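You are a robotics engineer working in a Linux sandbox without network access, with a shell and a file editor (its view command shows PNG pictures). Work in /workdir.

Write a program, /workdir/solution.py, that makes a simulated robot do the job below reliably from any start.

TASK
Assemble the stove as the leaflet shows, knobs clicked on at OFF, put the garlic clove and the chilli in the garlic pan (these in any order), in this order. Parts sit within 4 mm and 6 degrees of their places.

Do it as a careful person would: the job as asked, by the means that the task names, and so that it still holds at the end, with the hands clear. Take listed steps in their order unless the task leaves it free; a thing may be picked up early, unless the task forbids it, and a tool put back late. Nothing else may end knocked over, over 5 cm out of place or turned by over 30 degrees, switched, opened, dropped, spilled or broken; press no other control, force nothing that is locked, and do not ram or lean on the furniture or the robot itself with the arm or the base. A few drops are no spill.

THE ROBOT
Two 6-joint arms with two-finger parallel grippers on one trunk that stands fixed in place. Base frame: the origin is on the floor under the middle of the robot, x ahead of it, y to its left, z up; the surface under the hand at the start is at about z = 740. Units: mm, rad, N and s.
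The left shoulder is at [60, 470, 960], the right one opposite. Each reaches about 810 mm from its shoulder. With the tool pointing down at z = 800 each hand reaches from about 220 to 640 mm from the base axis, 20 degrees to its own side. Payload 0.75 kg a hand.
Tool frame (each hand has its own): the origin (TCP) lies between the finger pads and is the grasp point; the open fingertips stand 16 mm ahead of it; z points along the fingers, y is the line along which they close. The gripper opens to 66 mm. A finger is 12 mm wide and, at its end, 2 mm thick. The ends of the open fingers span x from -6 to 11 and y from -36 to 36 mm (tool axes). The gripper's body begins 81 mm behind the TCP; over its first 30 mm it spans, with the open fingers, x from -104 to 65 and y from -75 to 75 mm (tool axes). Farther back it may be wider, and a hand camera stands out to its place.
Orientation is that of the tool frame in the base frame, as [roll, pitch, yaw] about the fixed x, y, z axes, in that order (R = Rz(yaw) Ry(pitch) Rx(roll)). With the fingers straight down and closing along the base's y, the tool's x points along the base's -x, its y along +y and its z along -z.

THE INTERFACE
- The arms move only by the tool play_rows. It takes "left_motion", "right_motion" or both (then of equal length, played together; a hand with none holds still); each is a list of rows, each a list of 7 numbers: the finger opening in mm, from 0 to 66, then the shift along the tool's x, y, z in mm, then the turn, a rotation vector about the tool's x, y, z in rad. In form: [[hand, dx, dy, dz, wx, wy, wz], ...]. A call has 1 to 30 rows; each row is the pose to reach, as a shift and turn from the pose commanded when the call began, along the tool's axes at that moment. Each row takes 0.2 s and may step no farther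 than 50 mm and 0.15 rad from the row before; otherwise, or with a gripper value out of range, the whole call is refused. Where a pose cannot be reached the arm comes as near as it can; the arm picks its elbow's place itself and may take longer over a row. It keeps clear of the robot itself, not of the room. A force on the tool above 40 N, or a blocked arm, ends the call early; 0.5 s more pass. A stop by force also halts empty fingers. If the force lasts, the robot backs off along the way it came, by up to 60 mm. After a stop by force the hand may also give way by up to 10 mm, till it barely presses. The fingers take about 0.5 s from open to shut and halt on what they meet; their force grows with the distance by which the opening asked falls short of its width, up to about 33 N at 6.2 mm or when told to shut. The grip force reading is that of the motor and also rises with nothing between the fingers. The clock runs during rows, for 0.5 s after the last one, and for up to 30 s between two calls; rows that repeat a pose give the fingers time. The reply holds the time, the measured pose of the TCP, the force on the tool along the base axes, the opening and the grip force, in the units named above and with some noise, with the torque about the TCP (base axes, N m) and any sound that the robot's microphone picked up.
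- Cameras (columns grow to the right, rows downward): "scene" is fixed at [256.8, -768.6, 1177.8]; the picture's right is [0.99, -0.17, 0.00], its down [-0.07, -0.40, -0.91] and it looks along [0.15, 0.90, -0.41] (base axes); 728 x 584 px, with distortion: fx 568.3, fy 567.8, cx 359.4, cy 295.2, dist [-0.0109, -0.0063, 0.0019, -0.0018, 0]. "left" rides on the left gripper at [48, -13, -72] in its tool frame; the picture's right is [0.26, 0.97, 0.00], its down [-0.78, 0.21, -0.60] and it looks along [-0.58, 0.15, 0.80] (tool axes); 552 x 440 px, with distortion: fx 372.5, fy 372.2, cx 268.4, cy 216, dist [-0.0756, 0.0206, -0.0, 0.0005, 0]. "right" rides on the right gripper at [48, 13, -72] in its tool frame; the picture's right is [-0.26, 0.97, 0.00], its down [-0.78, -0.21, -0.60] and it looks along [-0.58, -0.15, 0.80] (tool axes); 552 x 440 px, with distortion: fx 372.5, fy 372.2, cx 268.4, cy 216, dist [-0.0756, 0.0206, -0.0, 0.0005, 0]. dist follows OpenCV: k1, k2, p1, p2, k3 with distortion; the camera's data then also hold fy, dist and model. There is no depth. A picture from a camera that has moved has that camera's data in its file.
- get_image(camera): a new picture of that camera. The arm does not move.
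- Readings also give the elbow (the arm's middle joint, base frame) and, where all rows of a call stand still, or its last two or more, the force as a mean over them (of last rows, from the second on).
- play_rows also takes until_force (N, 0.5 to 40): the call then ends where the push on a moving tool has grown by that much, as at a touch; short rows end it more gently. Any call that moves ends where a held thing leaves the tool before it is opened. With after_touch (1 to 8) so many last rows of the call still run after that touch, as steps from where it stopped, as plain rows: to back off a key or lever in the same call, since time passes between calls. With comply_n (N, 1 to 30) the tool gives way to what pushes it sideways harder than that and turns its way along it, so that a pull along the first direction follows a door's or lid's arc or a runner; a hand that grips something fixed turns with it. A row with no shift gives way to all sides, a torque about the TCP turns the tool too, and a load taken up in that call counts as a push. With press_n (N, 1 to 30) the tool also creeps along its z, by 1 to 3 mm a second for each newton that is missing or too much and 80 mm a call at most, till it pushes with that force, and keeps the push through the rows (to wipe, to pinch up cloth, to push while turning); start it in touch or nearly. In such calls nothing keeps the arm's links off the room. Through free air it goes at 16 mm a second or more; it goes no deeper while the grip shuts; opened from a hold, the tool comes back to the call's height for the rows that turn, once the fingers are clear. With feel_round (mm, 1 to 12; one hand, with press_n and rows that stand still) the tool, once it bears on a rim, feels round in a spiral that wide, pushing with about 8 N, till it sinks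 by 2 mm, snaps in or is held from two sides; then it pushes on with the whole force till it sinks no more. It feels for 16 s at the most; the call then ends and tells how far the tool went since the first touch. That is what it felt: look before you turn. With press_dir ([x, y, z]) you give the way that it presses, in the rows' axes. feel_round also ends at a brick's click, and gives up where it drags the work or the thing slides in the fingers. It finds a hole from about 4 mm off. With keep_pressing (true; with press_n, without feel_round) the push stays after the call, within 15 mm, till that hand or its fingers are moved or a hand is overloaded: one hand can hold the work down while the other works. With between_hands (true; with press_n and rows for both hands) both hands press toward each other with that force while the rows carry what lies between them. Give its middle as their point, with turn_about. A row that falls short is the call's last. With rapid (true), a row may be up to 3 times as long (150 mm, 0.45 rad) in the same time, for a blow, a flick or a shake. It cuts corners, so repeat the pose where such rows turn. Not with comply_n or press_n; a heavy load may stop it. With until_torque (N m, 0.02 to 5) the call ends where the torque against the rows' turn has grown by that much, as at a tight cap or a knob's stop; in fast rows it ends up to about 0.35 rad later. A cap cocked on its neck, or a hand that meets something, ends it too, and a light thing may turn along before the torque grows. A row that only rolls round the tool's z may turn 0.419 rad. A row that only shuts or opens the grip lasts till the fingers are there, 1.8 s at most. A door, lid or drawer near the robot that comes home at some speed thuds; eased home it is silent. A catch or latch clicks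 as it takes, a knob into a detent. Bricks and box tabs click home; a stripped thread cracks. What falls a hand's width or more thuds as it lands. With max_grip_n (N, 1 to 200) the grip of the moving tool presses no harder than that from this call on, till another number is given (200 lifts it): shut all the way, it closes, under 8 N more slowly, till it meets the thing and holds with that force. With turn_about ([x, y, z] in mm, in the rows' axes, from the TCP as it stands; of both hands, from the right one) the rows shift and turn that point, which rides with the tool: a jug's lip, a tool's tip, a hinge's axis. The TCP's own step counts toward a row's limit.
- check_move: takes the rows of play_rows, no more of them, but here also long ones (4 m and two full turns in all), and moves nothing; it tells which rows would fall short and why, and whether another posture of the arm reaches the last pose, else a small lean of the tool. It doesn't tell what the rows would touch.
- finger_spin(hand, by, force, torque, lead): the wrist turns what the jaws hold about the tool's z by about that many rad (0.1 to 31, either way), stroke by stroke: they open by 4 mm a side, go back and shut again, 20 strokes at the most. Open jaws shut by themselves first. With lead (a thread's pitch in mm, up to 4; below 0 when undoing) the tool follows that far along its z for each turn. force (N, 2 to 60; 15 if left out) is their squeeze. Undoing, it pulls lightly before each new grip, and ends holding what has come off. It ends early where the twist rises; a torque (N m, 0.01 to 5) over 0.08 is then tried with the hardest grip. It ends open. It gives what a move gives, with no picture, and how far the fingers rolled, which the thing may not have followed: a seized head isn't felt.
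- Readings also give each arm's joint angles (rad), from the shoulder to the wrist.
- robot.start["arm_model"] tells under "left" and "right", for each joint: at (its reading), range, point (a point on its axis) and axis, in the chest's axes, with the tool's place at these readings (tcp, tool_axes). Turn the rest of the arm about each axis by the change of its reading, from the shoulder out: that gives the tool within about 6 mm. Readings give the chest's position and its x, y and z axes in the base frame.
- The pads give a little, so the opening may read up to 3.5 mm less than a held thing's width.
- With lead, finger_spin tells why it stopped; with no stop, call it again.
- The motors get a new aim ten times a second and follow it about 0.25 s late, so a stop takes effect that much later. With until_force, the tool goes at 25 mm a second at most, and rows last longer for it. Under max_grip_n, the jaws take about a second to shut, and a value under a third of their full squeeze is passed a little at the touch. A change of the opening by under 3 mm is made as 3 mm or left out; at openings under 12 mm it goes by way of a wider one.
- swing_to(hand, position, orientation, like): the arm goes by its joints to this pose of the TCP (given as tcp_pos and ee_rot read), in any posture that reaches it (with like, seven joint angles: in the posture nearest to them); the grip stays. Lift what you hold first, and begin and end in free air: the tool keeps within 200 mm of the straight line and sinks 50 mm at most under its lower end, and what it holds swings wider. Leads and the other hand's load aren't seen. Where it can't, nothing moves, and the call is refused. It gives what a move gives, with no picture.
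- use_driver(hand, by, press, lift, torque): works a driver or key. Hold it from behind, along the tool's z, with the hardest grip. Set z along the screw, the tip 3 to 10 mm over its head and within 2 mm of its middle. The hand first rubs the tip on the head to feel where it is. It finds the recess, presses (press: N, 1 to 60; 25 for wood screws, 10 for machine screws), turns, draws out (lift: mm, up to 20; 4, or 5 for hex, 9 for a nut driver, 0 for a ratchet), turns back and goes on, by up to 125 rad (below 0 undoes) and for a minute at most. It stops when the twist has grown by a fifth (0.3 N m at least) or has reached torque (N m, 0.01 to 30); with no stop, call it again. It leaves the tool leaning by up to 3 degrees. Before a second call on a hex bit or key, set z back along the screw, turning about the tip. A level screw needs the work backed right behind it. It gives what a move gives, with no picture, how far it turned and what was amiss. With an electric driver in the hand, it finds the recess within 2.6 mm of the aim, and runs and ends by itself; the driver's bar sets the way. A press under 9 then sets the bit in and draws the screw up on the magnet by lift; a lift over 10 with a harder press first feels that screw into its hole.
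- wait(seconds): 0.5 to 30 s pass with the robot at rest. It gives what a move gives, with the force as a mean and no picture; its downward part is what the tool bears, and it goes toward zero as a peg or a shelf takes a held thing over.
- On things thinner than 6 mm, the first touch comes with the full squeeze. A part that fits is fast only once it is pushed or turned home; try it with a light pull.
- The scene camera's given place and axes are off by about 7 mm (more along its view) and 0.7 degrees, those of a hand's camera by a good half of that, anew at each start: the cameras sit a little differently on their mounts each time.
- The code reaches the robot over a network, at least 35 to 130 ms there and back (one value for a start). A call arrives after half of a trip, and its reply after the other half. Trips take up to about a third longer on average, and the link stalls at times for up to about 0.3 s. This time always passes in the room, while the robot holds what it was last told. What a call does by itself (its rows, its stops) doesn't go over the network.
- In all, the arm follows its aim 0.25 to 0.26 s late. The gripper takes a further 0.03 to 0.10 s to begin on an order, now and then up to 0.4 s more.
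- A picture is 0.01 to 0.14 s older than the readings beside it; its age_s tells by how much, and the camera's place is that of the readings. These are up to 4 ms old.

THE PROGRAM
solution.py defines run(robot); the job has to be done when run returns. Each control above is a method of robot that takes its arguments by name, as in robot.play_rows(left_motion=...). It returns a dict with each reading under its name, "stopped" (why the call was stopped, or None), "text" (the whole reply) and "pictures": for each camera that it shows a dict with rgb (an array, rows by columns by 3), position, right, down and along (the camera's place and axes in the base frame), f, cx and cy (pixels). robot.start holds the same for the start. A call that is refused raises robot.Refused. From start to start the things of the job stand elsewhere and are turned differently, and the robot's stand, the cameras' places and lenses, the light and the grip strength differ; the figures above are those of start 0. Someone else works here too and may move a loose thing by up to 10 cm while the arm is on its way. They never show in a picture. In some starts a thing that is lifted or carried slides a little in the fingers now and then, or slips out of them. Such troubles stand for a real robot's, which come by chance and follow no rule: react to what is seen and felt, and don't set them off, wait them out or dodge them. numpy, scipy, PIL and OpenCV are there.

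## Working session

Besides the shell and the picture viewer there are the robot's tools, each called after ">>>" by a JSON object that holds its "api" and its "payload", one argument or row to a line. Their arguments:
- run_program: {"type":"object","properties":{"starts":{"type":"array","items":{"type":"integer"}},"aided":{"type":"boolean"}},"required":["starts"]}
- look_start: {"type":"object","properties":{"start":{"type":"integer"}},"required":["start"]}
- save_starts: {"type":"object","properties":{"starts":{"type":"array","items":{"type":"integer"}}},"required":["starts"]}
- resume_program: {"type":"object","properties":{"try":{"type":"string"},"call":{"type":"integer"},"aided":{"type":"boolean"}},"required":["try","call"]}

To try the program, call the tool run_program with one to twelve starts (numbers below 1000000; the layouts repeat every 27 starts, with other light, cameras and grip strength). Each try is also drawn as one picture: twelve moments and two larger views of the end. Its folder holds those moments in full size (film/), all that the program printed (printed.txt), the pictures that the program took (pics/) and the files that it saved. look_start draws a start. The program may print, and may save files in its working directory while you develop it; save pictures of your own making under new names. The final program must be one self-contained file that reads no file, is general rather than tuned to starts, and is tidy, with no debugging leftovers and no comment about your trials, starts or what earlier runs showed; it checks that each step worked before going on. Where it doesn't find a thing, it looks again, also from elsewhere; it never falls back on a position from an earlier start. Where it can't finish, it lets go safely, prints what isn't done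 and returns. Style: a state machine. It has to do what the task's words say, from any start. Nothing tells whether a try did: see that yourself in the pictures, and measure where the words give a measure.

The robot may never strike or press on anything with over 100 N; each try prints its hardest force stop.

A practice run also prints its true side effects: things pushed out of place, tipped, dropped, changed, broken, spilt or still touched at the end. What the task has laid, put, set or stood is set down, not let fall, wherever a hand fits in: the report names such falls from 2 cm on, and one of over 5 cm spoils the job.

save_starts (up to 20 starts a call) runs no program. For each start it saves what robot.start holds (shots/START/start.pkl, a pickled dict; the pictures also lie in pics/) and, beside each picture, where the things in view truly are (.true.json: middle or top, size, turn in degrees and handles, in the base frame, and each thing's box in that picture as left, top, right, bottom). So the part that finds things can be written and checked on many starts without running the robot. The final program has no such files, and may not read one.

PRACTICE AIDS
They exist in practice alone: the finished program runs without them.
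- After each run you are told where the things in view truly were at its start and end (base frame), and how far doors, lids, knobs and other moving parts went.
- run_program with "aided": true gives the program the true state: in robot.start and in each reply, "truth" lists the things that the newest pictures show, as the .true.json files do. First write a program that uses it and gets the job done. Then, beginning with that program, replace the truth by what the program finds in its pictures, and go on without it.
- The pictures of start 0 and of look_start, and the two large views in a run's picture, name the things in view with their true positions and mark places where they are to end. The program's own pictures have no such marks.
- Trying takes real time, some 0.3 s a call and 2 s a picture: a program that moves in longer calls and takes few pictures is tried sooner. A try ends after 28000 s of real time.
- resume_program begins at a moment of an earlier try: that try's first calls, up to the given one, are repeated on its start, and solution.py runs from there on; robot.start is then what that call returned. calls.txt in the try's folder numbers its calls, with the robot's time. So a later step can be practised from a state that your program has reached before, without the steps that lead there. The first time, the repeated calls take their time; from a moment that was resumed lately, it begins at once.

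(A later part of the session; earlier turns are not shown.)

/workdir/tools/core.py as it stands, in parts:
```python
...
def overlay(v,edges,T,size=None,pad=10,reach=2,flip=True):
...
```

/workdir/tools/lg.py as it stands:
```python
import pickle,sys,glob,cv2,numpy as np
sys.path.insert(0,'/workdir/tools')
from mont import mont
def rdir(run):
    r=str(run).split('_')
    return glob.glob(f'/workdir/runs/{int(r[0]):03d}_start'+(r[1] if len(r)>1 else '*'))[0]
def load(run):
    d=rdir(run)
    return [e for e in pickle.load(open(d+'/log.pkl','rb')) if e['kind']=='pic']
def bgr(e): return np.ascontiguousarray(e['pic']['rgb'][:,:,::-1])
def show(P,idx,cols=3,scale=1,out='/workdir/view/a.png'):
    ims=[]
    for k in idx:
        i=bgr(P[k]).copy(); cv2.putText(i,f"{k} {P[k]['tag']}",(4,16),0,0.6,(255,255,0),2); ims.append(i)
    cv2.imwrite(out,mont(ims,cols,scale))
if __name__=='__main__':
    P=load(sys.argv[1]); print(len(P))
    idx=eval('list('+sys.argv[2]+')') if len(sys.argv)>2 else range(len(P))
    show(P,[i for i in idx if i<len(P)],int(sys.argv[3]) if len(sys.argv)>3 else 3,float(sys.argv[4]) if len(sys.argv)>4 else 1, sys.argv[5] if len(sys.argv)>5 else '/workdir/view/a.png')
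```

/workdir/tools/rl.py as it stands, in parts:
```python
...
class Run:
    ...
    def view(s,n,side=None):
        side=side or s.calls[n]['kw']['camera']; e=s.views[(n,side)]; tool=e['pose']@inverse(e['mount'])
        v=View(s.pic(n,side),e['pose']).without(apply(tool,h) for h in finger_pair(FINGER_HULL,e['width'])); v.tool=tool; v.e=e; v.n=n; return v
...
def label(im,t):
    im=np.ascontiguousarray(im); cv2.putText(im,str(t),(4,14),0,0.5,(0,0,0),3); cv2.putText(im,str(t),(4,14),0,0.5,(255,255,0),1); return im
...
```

```bash
cd /workdir && cat src/i_job.py dev/trace.py dev/lenient.py dev/log.py tools/rl.py tools/core.py build.sh
```

```text
# ---------------------------------------------------------------- the job

class State(enum.Enum):
    CALIBRATE, SURVEY, PLAN, SEEK, APPROACH, GRASP, CARRY, SET_DOWN, RELEASE, CHECK, RECOVER, REVIEW, FINISH = range(13)


class Stopped(Exception):
    """A move in free air was cut short."""


SURVEY_SPOTS = {"right": [(-110, -370), (-110, -520), (30, -530), (30, -380), (170, -380), (170, -530)],
                "left": [(0, 380), (200, 380), (280, 0), (280, -170)]}
TRAY_KINDS = (BOWL, LARGE_HEAD, SMALL_HEAD, LARGE_CAP, SMALL_CAP, KNOB, SPOON, GARLIC, CHILLI)
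SURE, LIKELY = 0.7, 0.6
HOVER = 24.0
MOST_TRIES = 9


class Job:
    """The state machine: each state is a method that returns the next state."""

    def __init__(self, robot):
        self.robot = robot
        self.arms = [Arm(robot, "left"), Arm(robot, "right")]
        self.scene = Scene()
        self.steps = leaflet()
        self.arm = None
        self.step = self.move = self.held = None
        self.surveys = self.reviews = 0

    def run(self):
        state = State.CALIBRATE
        while state:
            try:
                state = getattr(self, state.name.lower())()
            except (Stopped, self.robot.Refused):
                state = State.RECOVER if state not in (State.CALIBRATE, State.FINISH) else None

    # ---- moving and looking

    def park(self):
        arm = self.arm
        if arm:
            home = arm.calibration.foot @ upright(330, -arm.mirror * 430, 950) @ DOWN
            self.travel(arm, home)
            self.arm = None

    def travel(self, arm, goal):
        """Brings the arm to the goal, the other one being out of the way."""
        if self.arm is not arm:
            self.park()
            self.arm = arm
        arm.synchronise()
        arm.drift = np.eye(4)
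        load = self.load() if self.held is not None else None
        if not arm.follow(route(arm, self.scene, goal, load, 0.6 if load else 1.0)):
            raise Stopped

    def load(self):
        self.step.thing.pose = self.arm.pose @ self.held
        return self.step.thing

    def look(self):
        """A view from the working arm, whose own pose is corrected by the stove where that shows."""
        arm = self.arm
        view = arm.view(arm.picture(), arm.joints)
        if self.held is not None:
            self.load()
        bare = view.without(hull for thing in self.scene.things if thing.pose[2, 3] > TRAY_Z + 25
                            for hull in thing.hulls())
        near = np.linalg.norm(LETTERING.points - view.pose[:3, 3], axis=1) < 190
        match = bare.locate(STOVE + LETTERING[near], (0.8, 0.8, 0.6, 0.003, 0.003, 0.003), (6, 4, 2.5, 2))
        if match.visible.sum() > 25 and match.found > 0.75:
            arm.drift = match.pose @ inverse(view.pose) @ arm.drift
            view.pose = match.pose
        return view

    def look_at(self, target, distance, swing=0.0, arms=None):
        """A view of the target from whichever arm can take it, or None."""
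        for arm in arms or sorted(self.arms, key=lambda arm: np.linalg.norm(arm.shoulder - target)):
            pose = viewpoint(arm, self.scene, np.array(target, float), distance, swing)
            if pose is not None:
                arm.opening = OPEN
                self.travel(arm, pose)
                return self.look()
        return None

    def note_things(self, view, kinds, centre, radius):
        """Adds to the scene what the view shows of these kinds, on the table or on the stove."""
        for kind in kinds:
            for level in kind.levels:
                for thing in kind.candidates(view, (centre[0], centre[1], level), radius):
                    if thing.merit > LIKELY and on_stove(thing.pose[:3, 3]) == (level > TRAY_Z + 25):
                        self.scene.add(thing)

    def track(self, view, thing, tilt=0.01):
        """The thing as this view shows it near its known pose, or None."""
        kind = thing.kind
        match = kind.refine(view, thing.pose, (2.5, 2.5, 2, tilt, tilt, 0.08))
        sights = [Thing(kind, match.pose, kind.merit(view, match), thing.headed)]
        if sights[0].merit < 0.85 or kind is KNOB and kind.marked(match) < 0.5:
            sights[0].headed = kind.marked(match) > 0.5
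            sights += kind.candidates(view, thing.pose[:3, 3], 25)
        best = max(sights, key=Thing.rank)
        return best if best.merit > LIKELY else None

    def sight_load(self):
        """Measures how the thing lies in the fingers; tells whether it was seen there."""
        view, kind = self.look(), self.step.kind
        tool, best, most = self.arm.pose, None, 0.5
        slides = [(0, 0, 0)] + list(itertools.product((-5, 0, 5), (-3, 4), (-0.15, 0, 0.15)))
        for x, z, pitch in slides:
            guess = shift(x, 0, z) @ turn(y=pitch) @ self.held
            match = view.fit(kind.edges.at(guess), tool, (2, 1, 2, 0.03, 0.06, 0.03), kind.reaches(view, tool @ guess, 3.5))
            match.pose = match.pose @ guess
            merit = kind.merit(view, match) - 0.01 * np.linalg.norm([x, z, 30 * pitch]) ** 0.5
            if merit > most:
                best, most = match.pose, merit
            if most > 0.8:
                break
        if best is not None:
            self.held = inverse(tool) @ best
        return best is not None

    def holding(self):
        return self.arm.opening == 0 and self.arm.width > max(0.8, self.step.kind.width - 8)

    def bring(self, height, tolerance=None):
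        """Moves the held thing to this height over its goal; gives the height at which it then is."""
        arm, goal = self.arm, self.move.goal
        tool = moved(goal, (0, 0, height)) @ inverse(self.held)
        if not (arm.settle(tool, tolerance, self.held[:3, 3]) if tolerance else arm.move(tool, 5.0, free=False)):
            raise Stopped
        return self.load().pose[2, 3] - goal[2, 3]

    def push(self, force, **options):
        """Presses straight down with the force."""
        arm = self.arm
        down = arm.pose[:3, :3].T @ [0, 0, -1]
        arm.play([arm.command] * 10, press_n=force, press_dir=down.tolist(), **options)
        return self.load().pose[2, 3] - self.move.goal[2, 3]

    def let_go(self):
        """Opens the fingers and draws them clear."""
        arm = self.arm
        arm.grip(self.step.kind.gape)
        self.held = None
        if not arm.move(arm.pose @ shift(z=-BACK), 9.0):
            raise Stopped

    # ---- the states

    def calibrate(self):
        left, right = self.arms
        shots = {arm: [(self.robot.start["pictures"][arm.side], arm.joints)] for arm in self.arms}
        for arm in self.arms:
            arm.synchronise()
        right.move(shift(330, -330, 1000) @ DOWN)
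        stove = None
        for count, (x, y) in enumerate(itertools.product((400, 300, 520), (150, 330))):
            left.move(aimed(left, np.array([x, y, TOP_Z]), 320, 0.4, -0.2))
            shots[left].append((left.picture(), left.joints))
            stove = find_stove([left.view(*shot) for shot in shots[left]]) if count else None
            if stove is not None:
                break
        else:
            return State.FINISH
        origin = inverse(stove)
        for arm in self.arms:
            arm.calibration.start_from(origin)
            for (x, y), distance, swing, pitch in CALIBRATION_VIEWS[arm.side]:
                pose = viewpoint(arm, self.scene, np.array([x, y, TOP_Z]), distance, swing, pitch)
                if pose is not None:
                    self.travel(arm, pose)
                    shots[arm].append((arm.picture(), arm.joints))
            if calibrate(arm, shots[arm]) < 4:
                return State.FINISH
            origin = arm.calibration.foot
        return State.SURVEY

    def survey(self):
        swing, scale = (0.0, 0.5, -0.5, 0.9)[self.surveys % 4], 1 + 0.12 * (self.surveys % 3)
        self.surveys += 1
        wanted = {step.kind for step in self.steps if not step.done}
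        for arm in self.arms[::-1]:
            for x, y in SURVEY_SPOTS[arm.side]:
                view = self.look_at((x * scale, y * scale, TRAY_Z), 280 * scale, swing, [arm])
                kinds = [kind for kind in wanted if (kind in TRAY_KINDS) == (arm.side == "right") or self.surveys > 1]
                if view:
                    self.note_things(view, kinds, (x * scale, y * scale), 190)
        return State.PLAN

    def plan(self):
        step = self.step = next((step for step in self.steps if not step.done), None)
        if step is None:
            return State.REVIEW
        step.tries += 1
        if step.tries > MOST_TRIES:
            return State.FINISH
        if step.thing:
            choice = [step.thing]
        else:
            wanted = sum(other.kind is step.kind and not other.done for other in self.steps)
            free = [thing for thing in self.scene.things if thing.kind is step.kind
                    and (thing.step is None or thing.kind.force < 10)]
            choice = sorted(free, key=Thing.rank)[-1 if step.kind.force < 10 else -wanted:]
        if not choice:
            return State.SURVEY
        moves = {thing: plan(self.arms, self.scene, step, thing) for thing in choice if thing.headed}
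        step.thing = min(choice, key=lambda thing: moves[thing].cost if moves.get(thing) else np.inf)
        step.thing.step, self.move = step, moves.get(step.thing)
        return State.APPROACH if self.move else State.SEEK

    def seek(self):
        """Looks for the step's thing round its last place, from several sides."""
        step, lost = self.step, self.step.thing
        self.scene.things.remove(lost)
        step.thing, centre = None, lost.pose[:3, 3]
        known = list(self.scene.things)
        for swing in np.roll([0, 0.7, -0.7, 1.3], step.tries):
            view = self.look_at(centre, 270 + step.kind.radius / 2, swing)
            if view:
                self.note_things(view, [step.kind], centre, 150)
            fresh = [thing for thing in self.scene.things if thing not in known and thing.headed and thing.merit > SURE]
            if fresh:
                step.thing = max(fresh, key=Thing.rank)
                break
        return State.PLAN

    def approach(self):
        arm, thing = self.move.arm, self.step.thing
        arm.opening = thing.kind.gape
        self.travel(arm, thing.pose @ self.move.grasp @ shift(z=-BACK))
        sight = self.track(self.look(), thing)
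        if sight is None or not sight.headed:
            return State.SEEK
        change = np.linalg.norm(apply(sight.pose, thing.kind.corners) - apply(thing.pose, thing.kind.corners), axis=1)
        thing.pose = sight.pose
        return State.GRASP if change.max() < 14 else State.PLAN

    def grasp(self):
        arm, thing = self.arm, self.step.thing
        tool = thing.pose @ self.move.grasp
        if not (arm.settle(tool @ shift(z=-24), 1.0) and arm.move(tool, 6.0, free=False)):
            raise Stopped
        if np.linalg.norm(arm.pose[:3, 3] - tool[:3, 3]) > 1.2:
            arm.move(tool, 6.0, free=False)
        arm.grip(0, thing.kind.force)
        if not self.holding() or arm.width > thing.kind.width + 6:
            self.let_go()
            return State.PLAN
        self.held = inverse(arm.pose) @ thing.pose
        self.held[1, 3] = inverse(self.move.grasp)[1, 3]
        return State.CARRY

    def carry(self):
        arm, place = self.arm, self.move.place
        if not arm.move(moved(arm.pose, (0, 0, 20)), 5.0):
            raise Stopped
        self.travel(arm, moved(self.move.goal, (0, 0, place.entry + HOVER)) @ inverse(self.held))
        self.sight_load()
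        return State.SET_DOWN if self.holding() else State.RECOVER

    def set_down(self):
        place = self.move.place
        self.bring(max(place.entry, place.gap or 0) + 7, 1.5)
        if place.entry:
            self.sight_load()
        self.bring(max(place.entry, place.gap or 0) + 4, 0.7)
        if place.gap is not None:
            self.bring(place.gap)
            return State.RELEASE
        for aim in np.r_[np.arange(place.entry - 2, 3, -6), 0, -3, -6, -9]:
            height = self.bring(aim)
            if height - aim > 2.2:
                break
        if height > 3.5 and place.entry:
            height = self.push(10, feel_round=4)
        if place.clicks:
            self.push(25)
        return State.RELEASE

    def release(self):
        self.load()
        self.let_go()
        return State.CHECK

    def check(self):
        step, thing = self.step, self.step.thing
        sight = self.track(self.look(), thing, 0.05 if self.move.place.entry else 0.01)
        if sight is None:
            return State.SEEK
        thing.pose = sight.pose
        step.done = any(place.holds(thing) for place in step.places)
        return State.PLAN

    def recover(self):
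        """After a stop: a thing still held is set down anew, a lost one is sought."""
        self.step.tries += 1
        if self.step.tries > MOST_TRIES:
            return State.FINISH
        if self.held is not None and self.holding():
            return State.CARRY
        if self.held is not None:
            self.load()
        self.let_go()
        return State.SEEK if self.step.thing else State.PLAN

    def review(self):
        return State.FINISH

    def finish(self):
        if self.held is not None:
            self.let_go()
        self.park()
        undone = [step.name for step in self.steps if not step.done]
        print("Not done: " + "; ".join(undone) if undone else "All done.")
        return None


def run(robot):
    Job(robot).run()
def P(T, ref=None):
    p = T[:3, 3] - (ref[:3, 3] if ref is not None else 0); t = np.degrees(T[:2, 2])
    return "(%.1f %.1f %.1f|%.1f %.1f %.0f)" % (*p, *t, np.degrees(wrap(heading(T) - (heading(ref) if ref is not None else 0))))
STOVE_T = []
def true_of(thing):
    out = []
    for t in ROBOT.truth or []:
        if t["name"] == "table stove body" and not STOVE_T: STOVE_T.append(upright(*t["centre"][:2], 0, np.radians(t["yaw"] + 90)))
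    for t in ROBOT.truth or []:
        if STOVE_T and t["name"] == ("pan" if thing.kind is PAN else thing.kind.name):
            p = apply(inverse(STOVE_T[0]), t.get("centre", t.get("top"))); out.append((np.linalg.norm(p - thing.pose[:3, 3]), "T(%.0f %.0f %.0f|%.0f)" % (*p, t["yaw"] - np.degrees(heading(STOVE_T[0])))))
    return min(out)[1] if out else ""
def wrapm(name, after):
    f = getattr(Job, name)
    def g(self, *a, **k):
        n = ROBOT.n + 1
        try: r = f(self, *a, **k)
        except (Stopped, ROBOT.Refused) as e: note("#%d" % n, name, "EXC", repr(e)[:200]); raise
        after(self, n, r, *a); return r
    setattr(Job, name, g)
def snap(self, tag, thing=None):
    LOG.append(dict(t="mark", n=ROBOT.n, tag=tag, kind=thing.kind.name if thing else None, pose=thing.pose.copy() if thing else None, held=self.held))
SNAPS = {}
def _plan(self, n, r):
    m = self.move
    if r is State.APPROACH: note("#%d t=%.0f PLAN %s try %d %s cost %.1f tilt %.0f from %s to %s" % (ROBOT.n, ROBOT.clock, self.step.name, self.step.tries, m.arm.side, m.cost, np.degrees(lean(self.step.thing.pose @ m.grasp @ DOWN)), P(self.step.thing.pose), P(m.goal)))
    else: note("#%d PLAN ->" % ROBOT.n, r, self.step and self.step.name)
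wrapm("plan", _plan)
wrapm("survey", lambda s, n, r: note("SURVEY", "; ".join("%s %.2f%s %s" % (t.kind.name, t.merit, "" if t.headed else "?", P(t.pose)) for t in s.scene.things)))
wrapm("calibrate", lambda s, n, r: [note("CAL", a.side, a.calibration.errors[:6] * 1e3, a.calibration.errors[18:21], P(inverse(a.calibration.foot))) for a in s.arms])
def _look(s, n, v):
    [e for e in LOG if e["t"] == "view"][-1].update(pose=v.pose); s._d = "d%s" % (s.arm.pose[:3, 3] - s.arm.calibration.tool(s.arm.joints)[:3, 3]); true_of(Thing(BOWL, np.eye(4)))
wrapm("look", _look)
def _track(s, n, r, view, thing, *a):
    note("   #%d track" % ROBOT.n, s._d, "%.2f%s %s was %s" % (r.merit, "" if r.headed else "?", P(r.pose), P(thing.pose, r.pose)) if r else "NONE " + P(thing.pose), true_of(thing)); snap(s, "track", r or thing)
wrapm("track", _track)
wrapm("sight_load", lambda s, n, r: (note("   #%d load" % ROBOT.n, s._d, r, "slid", P(s.move.grasp @ s.held), "at", P(s.load().pose), true_of(s.step.thing), "w", s.arm.width), snap(s, "load", s.step.thing)))
wrapm("grasp", lambda s, n, r: note("   #%d grasp" % ROBOT.n, r.name, "w", s.arm.width, s.arm.reply[s.arm.side + "_grasp_force"], P(s.move.grasp @ s.held) if s.held is not None else ""))
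wrapm("bring", lambda s, n, r, h, *a: note("     #%d bring %.0f:" % (ROBOT.n, h), P(s.step.thing.pose, s.move.goal), s.arm.reply[s.arm.side + "_contact_force"]))
wrapm("push", lambda s, n, r, h, *a: note("     #%d push %.0f:" % (ROBOT.n, h), P(s.step.thing.pose, s.move.goal), s.arm.reply[s.arm.side + "_contact_force"]))
wrapm("check", lambda s, n, r: note("   CHECK", "done" if s.step.done else r.name))
for _n in ("seek", "recover", "review"): wrapm(_n, lambda s, n, r, _n=_n: note("#%d" % n, _n.upper(), r.name, s.step and s.step.thing and P(s.step.thing.pose)))
for _n in ("travel",): wrapm(_n, lambda *a: None)
def main(robot):
    job = Job(robot); tweak(job); job.run()
def tweak(job): pass
def run(robot): dev(main, robot)
_check = Job.check
def _lenient(self):
    r = _check(self)
    if self.move.place in self.step.places: self.step.done = True; return State.PLAN
    return r
Job.check = _lenient
MOST_TRIES = 4
def tweak(job): job.steps = job.steps[:NSTEPS]
NSTEPS = 6


# ================= development harness
import pickle, time, traceback
np.set_printoptions(precision=1, suppress=True, linewidth=200)
LOG = []; OUT = open("out.txt", "w")
def note(*a): print(*a, file=OUT, flush=True)
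class Proxy:
    def __init__(s, robot): s.r = robot; s.start = robot.start; s.Refused = robot.Refused; s.n = 0; s.truth = robot.start.get("truth"); s.clock = 0
    def __getattr__(s, name):
        def call(**kw):
            s.n += 1
            o = getattr(s.r, name)(**kw); s.truth = o.get("truth") or s.truth; s.clock = o.get("clock", s.clock)
            LOG.append(dict(t="call", n=s.n, name=name, kw=kw, o={k: v for k, v in o.items() if k != "pictures"}))
            for p in o.get("pictures", {}).values(): p["n"] = s.n
            if o.get("stopped") or "press_n" in kw or "sound" in o.get("text", ""):
                note("  #%d" % s.n, name, "STOP" if o.get("stopped") else "", o.get("stopped"), [l for l in o["text"].split("\n") if not l.startswith(("left", "right", "chest", "clock", "truth"))])
            return o
        return call
_view = Arm.view
def _logged_view(self, picture, joints):
    v = _view(self, picture, joints); v.n = picture.get("n", 0)
    LOG.append(dict(t="view", n=v.n, side=self.side, pose=v.pose, mount=self.calibration.mount, width=self.width, joints=joints, foot=self.calibration.foot))
    return v
Arm.view = _logged_view
def dev(main, robot):
    global ROBOT
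    ROBOT = Proxy(robot); t0 = time.process_time()
    try: main(ROBOT)
    except Exception: note(traceback.format_exc()); print("CRASH", traceback.format_exc()[-300:])
    finally: note("cpu", round(time.process_time() - t0)); pickle.dump(LOG, open("log.pkl", "wb"))
from core import *
import json
from lg import rdir
class Run:
    def __init__(s,name):
        s.dir=rdir(name); s.log=pickle.load(open(s.dir+'/log.pkl','rb')); s.start=int(s.dir.split('start')[1])
        s.calls={e['n']:e for e in s.log if e['t']=='call'}
        s.views={}
        for e in s.log:
            if e['t']=='view': s.views[(e['n'],e['side'])]=e
        from lay import truth
        s.t0=truth(s.start%27); b=s.t0['table stove body'][0]; s.S=upright(b[0],b[1],0,np.radians(b[3]+90))
    def pic(s,n,side):
        if n==0: f=f'{s.dir}/pics/000_{side}'
        else:
            fs=sorted((x for x in glob.glob(s.dir+'/pics/*.png') if not x.split('/')[-1].startswith('000_')),key=lambda x:int(x.split('/')[-1].split('_')[0])); ns=[k for k in sorted(s.calls) if s.calls[k]['name']=='get_image']
            f=fs[ns.index(n)][:-4]; assert f.endswith(side)
        p=json.load(open(f+'.json')); p['rgb']=cv2.imread(f+'.png')[...,::-1].copy(); return p
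    def view(s,n,side=None):
        side=side or s.calls[n]['kw']['camera']; e=s.views[(n,side)]; tool=e['pose']@inverse(e['mount'])
        v=View(s.pic(n,side),e['pose']).without(apply(tool,h) for h in finger_pair(FINGER_HULL,e['width'])); v.tool=tool; v.e=e; v.n=n; return v
    def truth(s,n=None):
        out=[]
        for t in s.calls[n]['o'].get('truth',[]):
            if 'centre' in t: out.append((t['name'],apply(inverse(s.S),t['centre']),np.radians(t['yaw'])-heading(s.S),t))
        return out
def label(im,t):
    im=np.ascontiguousarray(im); cv2.putText(im,str(t),(4,14),0,0.5,(0,0,0),3); cv2.putText(im,str(t),(4,14),0,0.5,(255,255,0),1); return im
class Fake:
    def __init__(s,st): s.start=pickle.load(open(f'/workdir/shots/{st%27}/start.pkl','rb'))
def recal(r,side,verbose=False):
    a=Arm(Fake(r.start),side); ks=[k for k,s in sorted(r.views) if s==side and not r.views[(k,s)].get('tag')]
    if side=='left': ks=ks[:10]
    shots=[(r.pic(k,side),r.views[(k,side)]['joints']) for k in ks]
    a.calibration.origin=r.views[(ks[-1],side)]['foot']; a.calibration.adopt(a.calibration.errors); n=calibrate(a,shots); a.ks=ks; a.shots=shots
    return a
def survey(name):
    import os
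    r=Run(name); f=f'/workdir/view/cal_{name}.pkl'
    if not os.path.exists(f): pickle.dump({s:(lambda c:(c.origin,c.errors))(recal(r,s).calibration) for s in ('left','right')},open(f,'wb'))
    C=pickle.load(open(f,'rb')); out=[]
    for (n,side),e in sorted(r.views.items()):
        if e.get('tag'):
            a=Arm(Fake(r.start),side); a.calibration.origin=C[side][0]; a.calibration.adopt(C[side][1]); v=a.view(r.pic(n,side),e['joints']); v.n=n; v.side=side; out.append(v)
    return r,out
def tr(r):
    return [(k,apply(inverse(r.S),p[:3]),np.radians(p[3])-heading(r.S)) for k,l in r.t0.items() for p in l]
import glob,pickle,sys
for _f in sorted(glob.glob('/workdir/src/[a-y]_*.py')): exec(compile(open(_f).read(),_f,'exec'))
np.set_printoptions(precision=2, suppress=True, linewidth=200)
sys.path.insert(0,'/workdir/tools')
from mont import mont
def given(pic):
    T=shift(*pic['position']); T[:3,:3]=Rotation.from_matrix(np.array([pic['right'],pic['down'],pic['along']]).T).as_matrix(); return T
def camT(c):
    T=shift(*c.p); T[:3,:3]=c.R; return T
def overlay(v,edges,T,size=None,pad=10,reach=2,flip=True):
    E=edges.at(T).seen_from(v.pose[:3,3]); px,n,seen,found=v.trace(E,reach); uv=v.project(E.points); good=(found>0)&(np.linalg.norm(px-uv,axis=1)<1.2)
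    im=v.rgb[...,::-1].astype(np.uint8).copy(); im[v.clear<0.5]=im[v.clear<0.5]//2+np.uint8([50,0,0]); lo=np.zeros(2); k=1
    if size and seen.any():
        lo=uv[seen].min(0)-pad; k=size/(uv[seen].max(0)+pad-lo).max()
        im=cv2.warpAffine(im,np.array([[k,0,-lo[0]*k],[0,k,-lo[1]*k]]),(size,size),flags=cv2.INTER_CUBIC)
    for p,g in zip((uv[seen]-lo)*k,good[seen]): cv2.circle(im,tuple(p.round().astype(int).tolist()),1,(0,255,0) if g else (255,0,255),-1)
    return np.ascontiguousarray(im[::-1,::-1]) if flip else im
#!/bin/bash
cd /workdir; cat src/*.py > solution.py
if [ -n "$1" ]; then cat dev/log.py >> solution.py; for f in "$@"; do cat dev/$f.py >> solution.py; done; fi
python3 -c "
import os,tempfile; src=open('solution.py').read(); os.chdir(tempfile.mkdtemp()); exec(compile(src,'solution.py','exec'))" && wc -l solution.py
```

```bash
cd /workdir && cat > tools/calls.py <<'E'
from rl import *
r=Run(sys.argv[1]); a,b=int(sys.argv[2]),int(sys.argv[3])
for n in range(a,b+1):
    if n not in r.calls: continue
    c=r.calls[n]; o=c['o']; kw=c['kw']
    side='left' if 'left_motion' in kw or kw.get('hand')=='left' or kw.get('camera')=='left' else 'right'
    rows=kw.get(side+'_motion')
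    opt={k:v for k,v in kw.items() if 'motion' not in k and k not in('position','orientation')}
    s=f"#{n} {c['name']} {side[0]} {opt if opt else ''}"
    if rows: s+=f" rows {len(rows)} last {np.round(rows[-1],2).tolist()}"
    if side+'_tcp_pos' in o: s+=f"\n     t {o['clock']} tcp {o[side+'_tcp_pos']} F {o[side+'_contact_force']} T {o[side+'_ft_torque']} w {o[side+'_gripper_width']} g {o[side+'_grasp_force']}"
    print(s)
E
cd tools && python3 calls.py 9_0 58 89; python3 -c "
from rl import *
r=Run('9_0'); print(r.calls[73]['o']['text'][:1500]); print(np.round(r.calls[73]['kw']['left_motion'],2))"
```

```text
#58 get_image l {'camera': 'left'}
#59 play_rows l  rows 30 last [16.0, 57.23, -215.36, 33.33, -0.3, 0.27, 2.55]
     t 126.8 tcp [458.9, -9.1, 859.4] F [-0.7, 0.8, 2.0] T [-0.03, 0.03, 0.03] w 15.6 g 0.0
#60 play_rows l  rows 21 last [16.0, -131.63, 79.86, -24.62, 0.01, 0.3, 1.48]
     t 131.7 tcp [343.2, -96.3, 804.8] F [-1.1, 5.9, 1.3] T [0.05, 0.05, 0.03] w 15.6 g 0.0
#61 get_image l {'camera': 'left'}
#62 play_rows l  rows 3 last [16.0, -1.55, 0.28, 22.71, -0.01, -0.01, -0.0]
     t 133.2 tcp [355.7, -99.7, 788.2] F [-3.2, 7.6, 1.6] T [-0.01, -0.03, 0.06] w 15.6 g 0.0
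#63 play_rows l  rows 2 last [16.0, 2.65, -1.24, -6.47, 0.01, 0.0, 0.01]
     t 134.2 tcp [355.9, -99.2, 788.6] F [-2.1, 5.0, -0.6] T [-0.07, -0.06, -0.02] w 15.6 g 0.0
#64 play_rows l  rows 2 last [16.0, -1.0, 2.97, 0.8, -0.0, 0.0, -0.0]
     t 135.2 tcp [355.6, -99.4, 788.7] F [-0.4, 1.2, 0.0] T [0.04, 0.03, -0.04] w 15.6 g 0.0
#65 play_rows l  rows 2 last [16.0, 3.73, -2.07, -1.97, 0.0, 0.01, 0.0]
     t 136.2 tcp [355.4, -101.0, 789.3] F [-1.2, 3.3, 0.9] T [-0.09, 0.01, -0.01] w 15.6 g 0.0
#66 play_rows l  rows 2 last [16.0, -3.1, -1.2, 1.78, -0.0, -0.01, -0.0]
     t 137.3 tcp [355.2, -100.5, 788.9] F [2.0, -5.9, -0.3] T [0.03, 0.02, 0.0] w 15.6 g 0.0
#67 play_rows l  rows 6 last [16.0, -2.95, 3.01, 28.63, -0.0, -0.0, 0.0]
     t 139.1 tcp [369.9, -103.6, 772.9] F [-2.4, 7.4, 1.9] T [0.03, -0.01, 0.03] w 15.6 g 0.0
#68 play_rows l  rows 2 last [16.0, -0.42, -1.3, -0.0, 0.01, -0.0, 0.0]
     t 140.1 tcp [370.1, -104.3, 772.7] F [-1.3, 4.5, 0.8] T [-0.03, 0.04, 0.09] w 15.6 g 0.0
#69 play_rows l {'max_grip_n': 200.0} rows 4 last [0.0, 4.41, -0.54, -6.47, -0.01, 0.01, -0.01]
     t 141.6 tcp [371.2, -104.5, 774.5] F [1.1, 1.3, 0.7] T [0.04, -0.2, -0.18] w 9.8 g 33.0
#70 play_rows l  rows 6 last [0.0, 5.6, -19.18, -17.2, 0.01, -0.0, 0.01]
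     t 143.4 tcp [371.0, -103.4, 790.7] F [2.2, -5.9, -4.1] T [-0.06, -0.1, -0.07] w 9.0 g 32.7
#71 play_rows l  rows 30 last [0.0, -185.67, -263.86, -45.88, -0.55, -0.22, 0.57]
     t 146.3 tcp [371.3, -100.8, 902.1] F [2.0, -4.6, -3.8] T [-0.08, 0.14, 0.03] w 8.7 g 33.3
#72 play_rows l  rows 30 last [0.0, -308.13, 218.85, 16.67, 0.44, 0.88, 0.83]
     t 150.1 tcp [321.1, 49.5, 819.0] F [7.1, -15.2, 12.7] T [0.09, -0.33, -0.31] w 11.3 g 33.2
#73 play_rows l  rows 12 last [0.0, -23.61, 85.6, 94.34, 0.0, 0.01, 0.01]
     t 151.5 tcp [326.5, 39.7, 819.4] F [2.3, -4.4, -0.3] T [0.01, -0.06, -0.08] w 9.6 g 33.0
#74 play_rows l  rows 6 last [0.0, 4.64, -19.03, -13.49, 0.0, -0.0, 0.0]
     t 153.3 tcp [322.4, 45.2, 833.8] F [1.6, -3.1, -4.3] T [0.05, 0.03, -0.01] w 9.1 g 33.1
#75 swing_to l {'hand': 'left'}
     t 154.2 tcp [322.3, 45.1, 833.8] F [-2.2, 1.4, -1.4] T [0.01, 0.02, 0.03] w 9.1 g 32.8
#76 play_rows l  rows 30 last [0.0, -264.3, -110.59, -172.16, -0.61, -0.44, 0.15]
     t 158.1 tcp [322.4, 37.4, 1015.9] F [-0.3, -1.8, -1.8] T [0.1, 0.11, -0.04] w 9.1 g 33.3
#77 play_rows l  rows 30 last [0.0, -103.87, 186.36, 15.18, 0.32, 0.75, 0.5]
     t 160.1 tcp [331.2, 75.6, 981.7] F [-0.7, -0.5, 0.4] T [0.06, 0.05, 0.08] w 9.1 g 33.2
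#78 play_rows l  rows 5 last [0.0, -8.62, 29.4, 33.34, 0.0, 0.0, 0.0]
     t 160.9 tcp [331.3, 75.1, 978.4] F [-0.8, 0.0, 1.3] T [0.08, 0.04, 0.01] w 9.1 g 32.8
#79 get_image l {'camera': 'left'}
#80 play_rows l  rows 30 last [0.0, 48.11, -121.36, 80.05, 0.12, -0.09, -0.09]
     t 163.3 tcp [454.6, -90.8, 1075.8] F [-4.5, 6.9, -3.0] T [0.03, 0.06, -0.02] w 9.1 g 33.0
#81 play_rows l  rows 12 last [0.0, -73.07, 122.69, -80.97, -0.12, 0.1, 0.1]
     t 166.3 tcp [422.4, 47.1, 997.1] F [3.6, -4.4, -1.5] T [0.02, 0.03, 0.08] w 9.0 g 32.9
#82 play_rows l  rows 30 last [0.0, 26.07, -169.53, 80.59, 0.09, -0.15, -0.1]
     t 168.2 tcp [538.4, -42.2, 1067.8] F [-3.6, 5.2, -2.1] T [0.01, -0.02, -0.02] w 9.0 g 33.2
#83 play_rows l  rows 14 last [0.0, -51.02, 163.94, -89.71, -0.09, 0.17, 0.1]
     t 171.7 tcp [460.1, 118.6, 1002.9] F [4.0, -3.2, -1.3] T [0.03, 0.0, 0.1] w 9.0 g 32.8
#84 play_rows l  rows 30 last [0.0, 6.64, -92.25, 36.99, 0.03, -0.09, -0.08]
     t 173.4 tcp [556.6, 44.7, 1058.8] F [-4.6, 3.7, -2.4] T [0.0, 0.0, -0.03] w 9.0 g 33.1
#85 play_rows l  rows 8 last [0.0, -12.67, 93.57, -35.74, -0.0, 0.1, 0.06]
     t 175.6 tcp [504.7, 122.6, 1024.6] F [6.6, -3.9, 0.2] T [0.08, -0.01, 0.09] w 9.0 g 32.7
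clock: 151.5
left_tcp_pos: [326.5, 39.7, 819.4]
left_ee_rot: [-2.142, -0.225, -2.421]
left_contact_force: [2.3, -4.4, -0.3]
left_ft_torque: [0.01, -0.06, -0.08]
left_gripper_width: 9.6
left_grasp_force: 33.0
left_joint angles: [1.028, 0.515, 0.0, 2.154, -3.082, 0.545, -1.339]
left_elbow: [163.0, 299.2, 1192.0]
right_tcp_pos: [320.3, -437.4, 949.6]
right_ee_rot: [-3.108, -0.033, -3.135]
right_contact_force: [0.4, 0.1, 1.5]
right_ft_torque: [-0.04, 0.09, 0.0]
right_gripper_width: 66.0
right_grasp_force: 0.0
right_joint angles: [0.145, -0.218, 0.0, 2.187, -0.03, 1.211, 0.148]
right_elbow: [54.0, -471.0, 1265.9]
left joints allow a turn about the tool's z of: [1.571, -1.92]
chest position: [0.0, -0.0, 960.0]
chest axes: [[1.0, 0.0, 0.0], [0.0, 1.0, 0.0001], [0.0, -0.0001, 1.0]]
stops so far: 1, the hardest at 46 N
stopped in row 4 (left hand): the force on the tool passed its limit at 46 N (the readings are from after the stop); the commanded pose is now the measured one
[[  0.    -2.1    7.92   8.59  -0.     0.     0.  ]
 [  0.    -4.2   15.83  17.17  -0.     0.     0.  ]
 [  0.    -6.41  23.47  25.75  -0.     0.     0.  ]
 [  0.    -8.4   31.62  34.33  -0.     0.     0.  ]
 [  0.   -10.52  39.44  42.91  -0.     0.     0.  ]
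 [  0.   -12.59  47.35  51.49  -0.     0.01   0.  ]
 [  0.   -14.62  55.34  60.07  -0.     0.01   0.  ]
 [  0.   -17.29  62.06  68.64   0.     0.     0.  ]
 [  0.   -19.39  69.91  77.21   0.     0.01   0.01]
 [  0.   -21.5   77.76  85.78   0.     0.01   0.01]
 [  0.   -23.61  85.6   94.34   0.     0.01   0.01]
 [  0.   -23.61  85.6   94.34   0.     0.01   0.01]]
```

View /workdir/runs/009_start0/film.png

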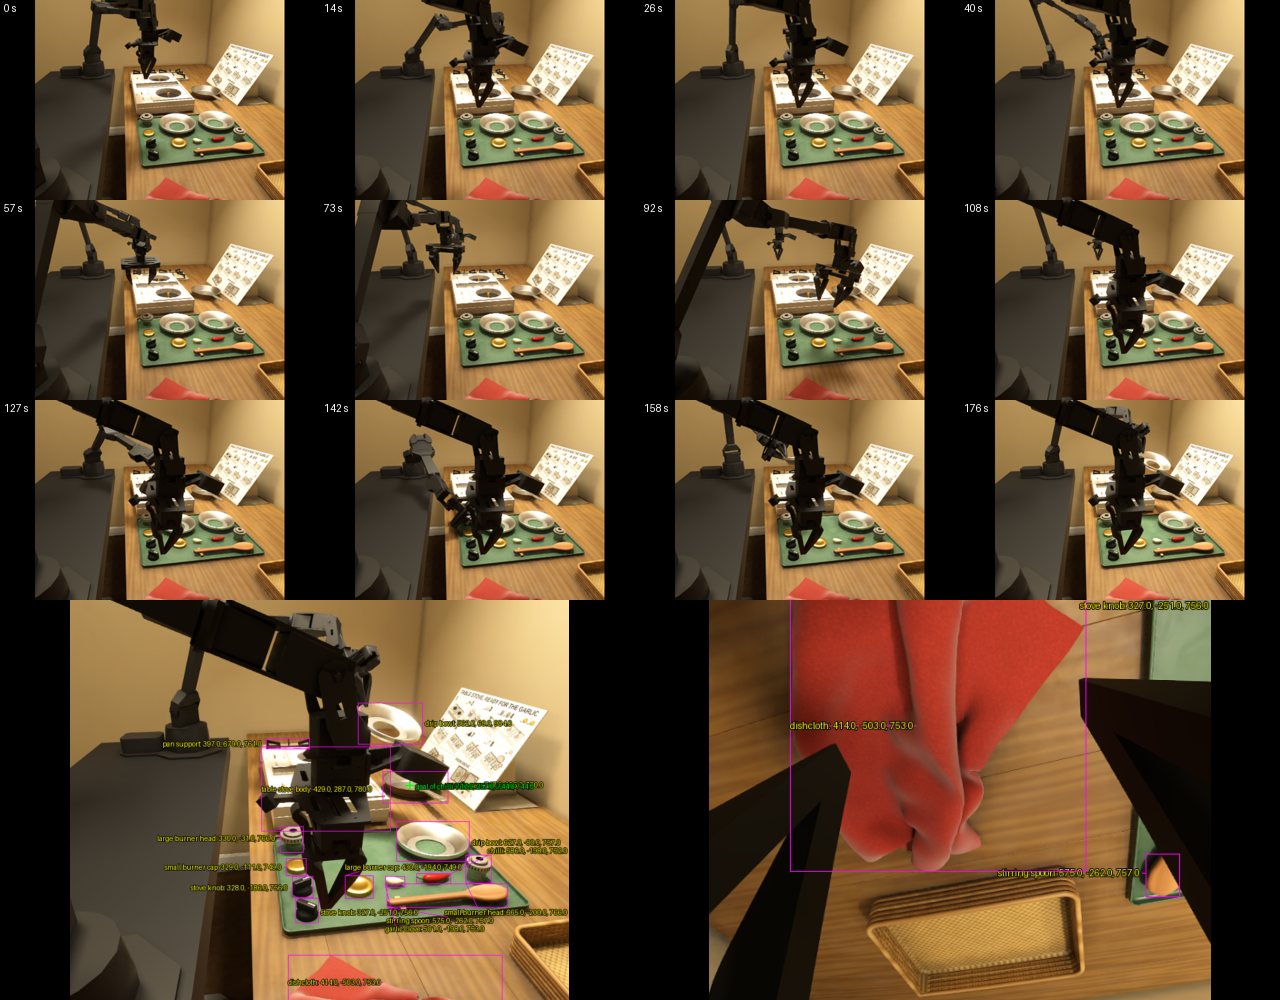

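```bash
cd /workdir/tools && python3 -c "
from rl import *
r=Run('9_0')
for n in (59,60,69,70,71,72,76):
    t=r.calls[n]['o']['text']; print(n,[l for l in t.split('\n') if not l.startswith(('right','chest','truth','left_contact','left_ft','left_gr'))])
print(r.calls[71]['o'].keys())
print(np.round(r.calls[71]['kw']['left_motion'],2))"; sed -n 60,90p ../runs/009_start0/calls.txt | cut -c1-200
```

```text
59 ['clock: 126.8', 'left_tcp_pos: [458.9, -9.1, 859.4]', 'left_ee_rot: [3.083, -0.588, 0.121]', 'left_joint angles: [1.031, 0.888, 0.0, 0.944, -0.585, 1.063, -1.782]', 'left_elbow: [199.0, 237.8, 1103.0]', "left joints allow a turn about the tool's z of: [1.222, -4.712]"]
60 ['clock: 131.7', 'left_tcp_pos: [343.2, -96.3, 804.8]', 'left_ee_rot: [-2.339, -0.224, -1.553]', 'left_joint angles: [1.318, 1.007, 0.0, 1.014, -0.953, 0.951, -2.768]', 'left_elbow: [130.9, 194.1, 1069.9]', "left joints allow a turn about the tool's z of: [0.175, -5.76]"]
69 ['clock: 141.6', 'left_tcp_pos: [371.2, -104.5, 774.5]', 'left_ee_rot: [-2.337, -0.22, -1.564]', 'left_mean force: [0.77, -0.41, 0.37]', 'left_joint angles: [1.274, 1.133, 0.0, 0.864, -0.942, 0.929, -2.829]', 'left_elbow: [147.2, 185.9, 1033.1]', "left joints allow a turn about the tool's z of: [0.175, -5.76]"]
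70 ['clock: 143.4', 'left_tcp_pos: [371.0, -103.4, 790.7]', 'left_ee_rot: [-2.338, -0.208, -1.562]', 'left_joint angles: [1.274, 1.1, 0.0, 0.869, -0.92, 0.953, -2.866]', 'left_elbow: [145.9, 188.1, 1043.0]', "left joints allow a turn about the tool's z of: [0.175, -5.934]"]
71 ['clock: 146.3', 'left_tcp_pos: [371.3, -100.8, 902.1]', 'left_ee_rot: [-2.337, -0.2, -1.55]', 'left_joint angles: [1.274, 0.93, 0.0, 0.82, -0.822, 1.11, -3.056]', 'left_elbow: [141.0, 206.1, 1092.0]', 'left hand out of reach, approached as far as the arm can: row 10 (row 10: joint 6 at its end (1 is at the shoulder); short by 14.0 mm and 0.017 rad)', "left joints allow a turn about the tool's z of: [0.0, -6.109]"]
72 ['clock: 150.1', 'left_tcp_pos: [321.1, 49.5, 819.0]', 'left_ee_rot: [-2.208, -0.216, -2.403]', 'left_joint angles: [1.028, 0.476, 0.0, 2.173, -3.074, 0.459, -1.346]', 'left_elbow: [158.2, 307.0, 1199.1]', 'left hand out of reach, approached as far as the arm can: row 16 (row 16: joint 4 at its end (1 is at the shoulder); short by 12.0 mm and 0.052 rad)', "left joints allow a turn about the tool's z of: [1.571, -1.745]"]
76 ['clock: 158.1', 'left_tcp_pos: [322.4, 37.4, 1015.9]', 'left_ee_rot: [-2.082, -0.237, -2.454]', 'left_joint angles: [1.031, 0.031, 0.0, 2.051, -2.363, 0.021, -2.072]', 'left_elbow: [95.0, 410.9, 1258.2]', 'left hand out of reach, approached as far as the arm can: row 14 (row 14: joint 6 at its end (1 is at the shoulder); short by 10.0 mm and 0.0 rad)', "left joints allow a turn about the tool's z of: [0.349, -6.283]", 'stops so far: 1, the hardest at 46 N']
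dict_keys(['stopped', 'text', 'clock', 'left_tcp_pos', 'left_ee_rot', 'left_contact_force', 'left_ft_torque', 'left_gripper_width', 'left_grasp_force', 'left_joint angles', 'left_elbow', 'left hand out of reach, approached as far as the arm can', 'right_tcp_pos', 'right_ee_rot', 'right_contact_force', 'right_ft_torque', 'right_gripper_width', 'right_grasp_force', 'right_joint angles', 'right_elbow', "left joints allow a turn about the tool's z of", 'chest position', 'chest axes', 'truth'])
[[   0.      1.68   -7.51   -7.57   -0.     -0.01    0.01]
 [   0.      4.56  -16.91  -16.31    0.     -0.01    0.01]
 [   0.      6.58  -25.57  -24.61    0.     -0.01    0.01]
 [   0.     14.32  -39.48  -36.15    0.01    0.     -0.  ]
 [   0.     16.66  -48.57  -44.76    0.01   -0.     -0.  ]
 [   0.     18.99  -57.67  -53.36    0.01   -0.     -0.  ]
 [   0.     21.29  -66.77  -61.97    0.01   -0.01   -0.  ]
 [   0.     23.59  -75.87  -70.58    0.01   -0.01    0.  ]
 [   0.     25.86  -84.97  -79.19    0.01   -0.01    0.  ]
 [   0.     28.11  -94.07  -87.81    0.01   -0.01    0.  ]
 [   0.     30.33 -103.17  -96.42    0.01   -0.01    0.  ]
 [   0.     32.53 -112.27 -105.04    0.01   -0.02   -0.  ]
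 [   0.     34.69 -121.37 -113.66    0.01   -0.02    0.01]
 [   0.     33.48 -118.75 -110.96    0.     -0.04    0.02]
 [   0.     35.87 -127.87 -119.48    0.01   -0.04    0.02]
 [   0.     38.18 -137.   -128.      0.01   -0.05    0.02]
 [   0.     40.35 -146.14 -136.53    0.01   -0.05    0.02]
 [   0.     24.04 -165.61 -130.36   -0.02   -0.08    0.07]
 [   0.      8.24 -176.39 -118.46   -0.06   -0.12    0.12]
 [   0.     -8.08 -186.73 -107.44   -0.09   -0.15    0.17]
 [   0.    -24.85 -196.62  -97.31   -0.13   -0.17    0.22]
 [   0.    -42.   -206.05  -88.09   -0.18   -0.19    0.26]
 [   0.    -59.48 -214.99  -79.75   -0.22   -0.21    0.31]
 [   0.    -77.22 -223.45  -72.31   -0.26   -0.23    0.35]
 [   0.    -95.15 -231.42  -65.76   -0.31   -0.23    0.39]
 [   0.   -113.22 -238.9   -60.09   -0.36   -0.24    0.43]
 [   0.   -131.36 -245.87  -55.28   -0.41   -0.24    0.47]
 [   0.   -149.52 -252.36  -51.32   -0.45   -0.24    0.51]
 [   0.   -167.64 -258.35  -48.2    -0.5    -0.23    0.54]
 [   0.   -185.67 -263.86  -45.88   -0.55   -0.22    0.57]]
60 131.7 s play_rows
61 131.8 s get_image
62 133.2 s play_rows
63 134.2 s play_rows
64 135.2 s play_rows
65 136.2 s play_rows
66 137.3 s play_rows
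67 139.1 s play_rows
68 140.1 s play_rows
69 141.6 s play_rows
70 143.4 s play_rows
71 146.3 s play_rows
72 150.1 s play_rows
73 151.5 s play_rows
74 153.3 s play_rows
75 154.2 s swing_to
76 158.1 s play_rows
77 160.1 s play_rows
78 160.9 s play_rows
79 161.0 s get_image
80 163.3 s play_rows
81 166.3 s play_rows
82 168.2 s play_rows
83 171.7 s play_rows
84 173.4 s play_rows
85 175.6 s play_rows
```

```bash
cd /workdir/tools && cat > marks.py <<'E'
from rl import *
def kind(name): return next(k for k in globals().values() if isinstance(k,Kind) and k.name==name)
if __name__=='__main__':
    r=Run(sys.argv[1]); ns=[int(a) for a in sys.argv[2:]]
    ims=[]
    for e in r.log:
        if e['t']=='mark' and e['n'] in ns:
            ns.remove(e['n']); v=r.view(e['n']); ims.append(label(overlay(v,kind(e['kind']).edges,e['pose'],flip=False),f"{e['n']} {e['tag']}"))
    for n in ns:
        v=r.view(n); ims.append(label(v.rgb[...,::-1].astype(np.uint8),n))
    c=2 if len(ims)<=4 else 3
    while len(ims)%c: ims.append(np.zeros_like(ims[0]))
    im=np.vstack([np.hstack(ims[i:i+c]) for i in range(0,len(ims),c)])
    cv2.imwrite('/workdir/view/m.png',im)
E
python3 marks.py 9_0 61 79
```

```text
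(no output)
```

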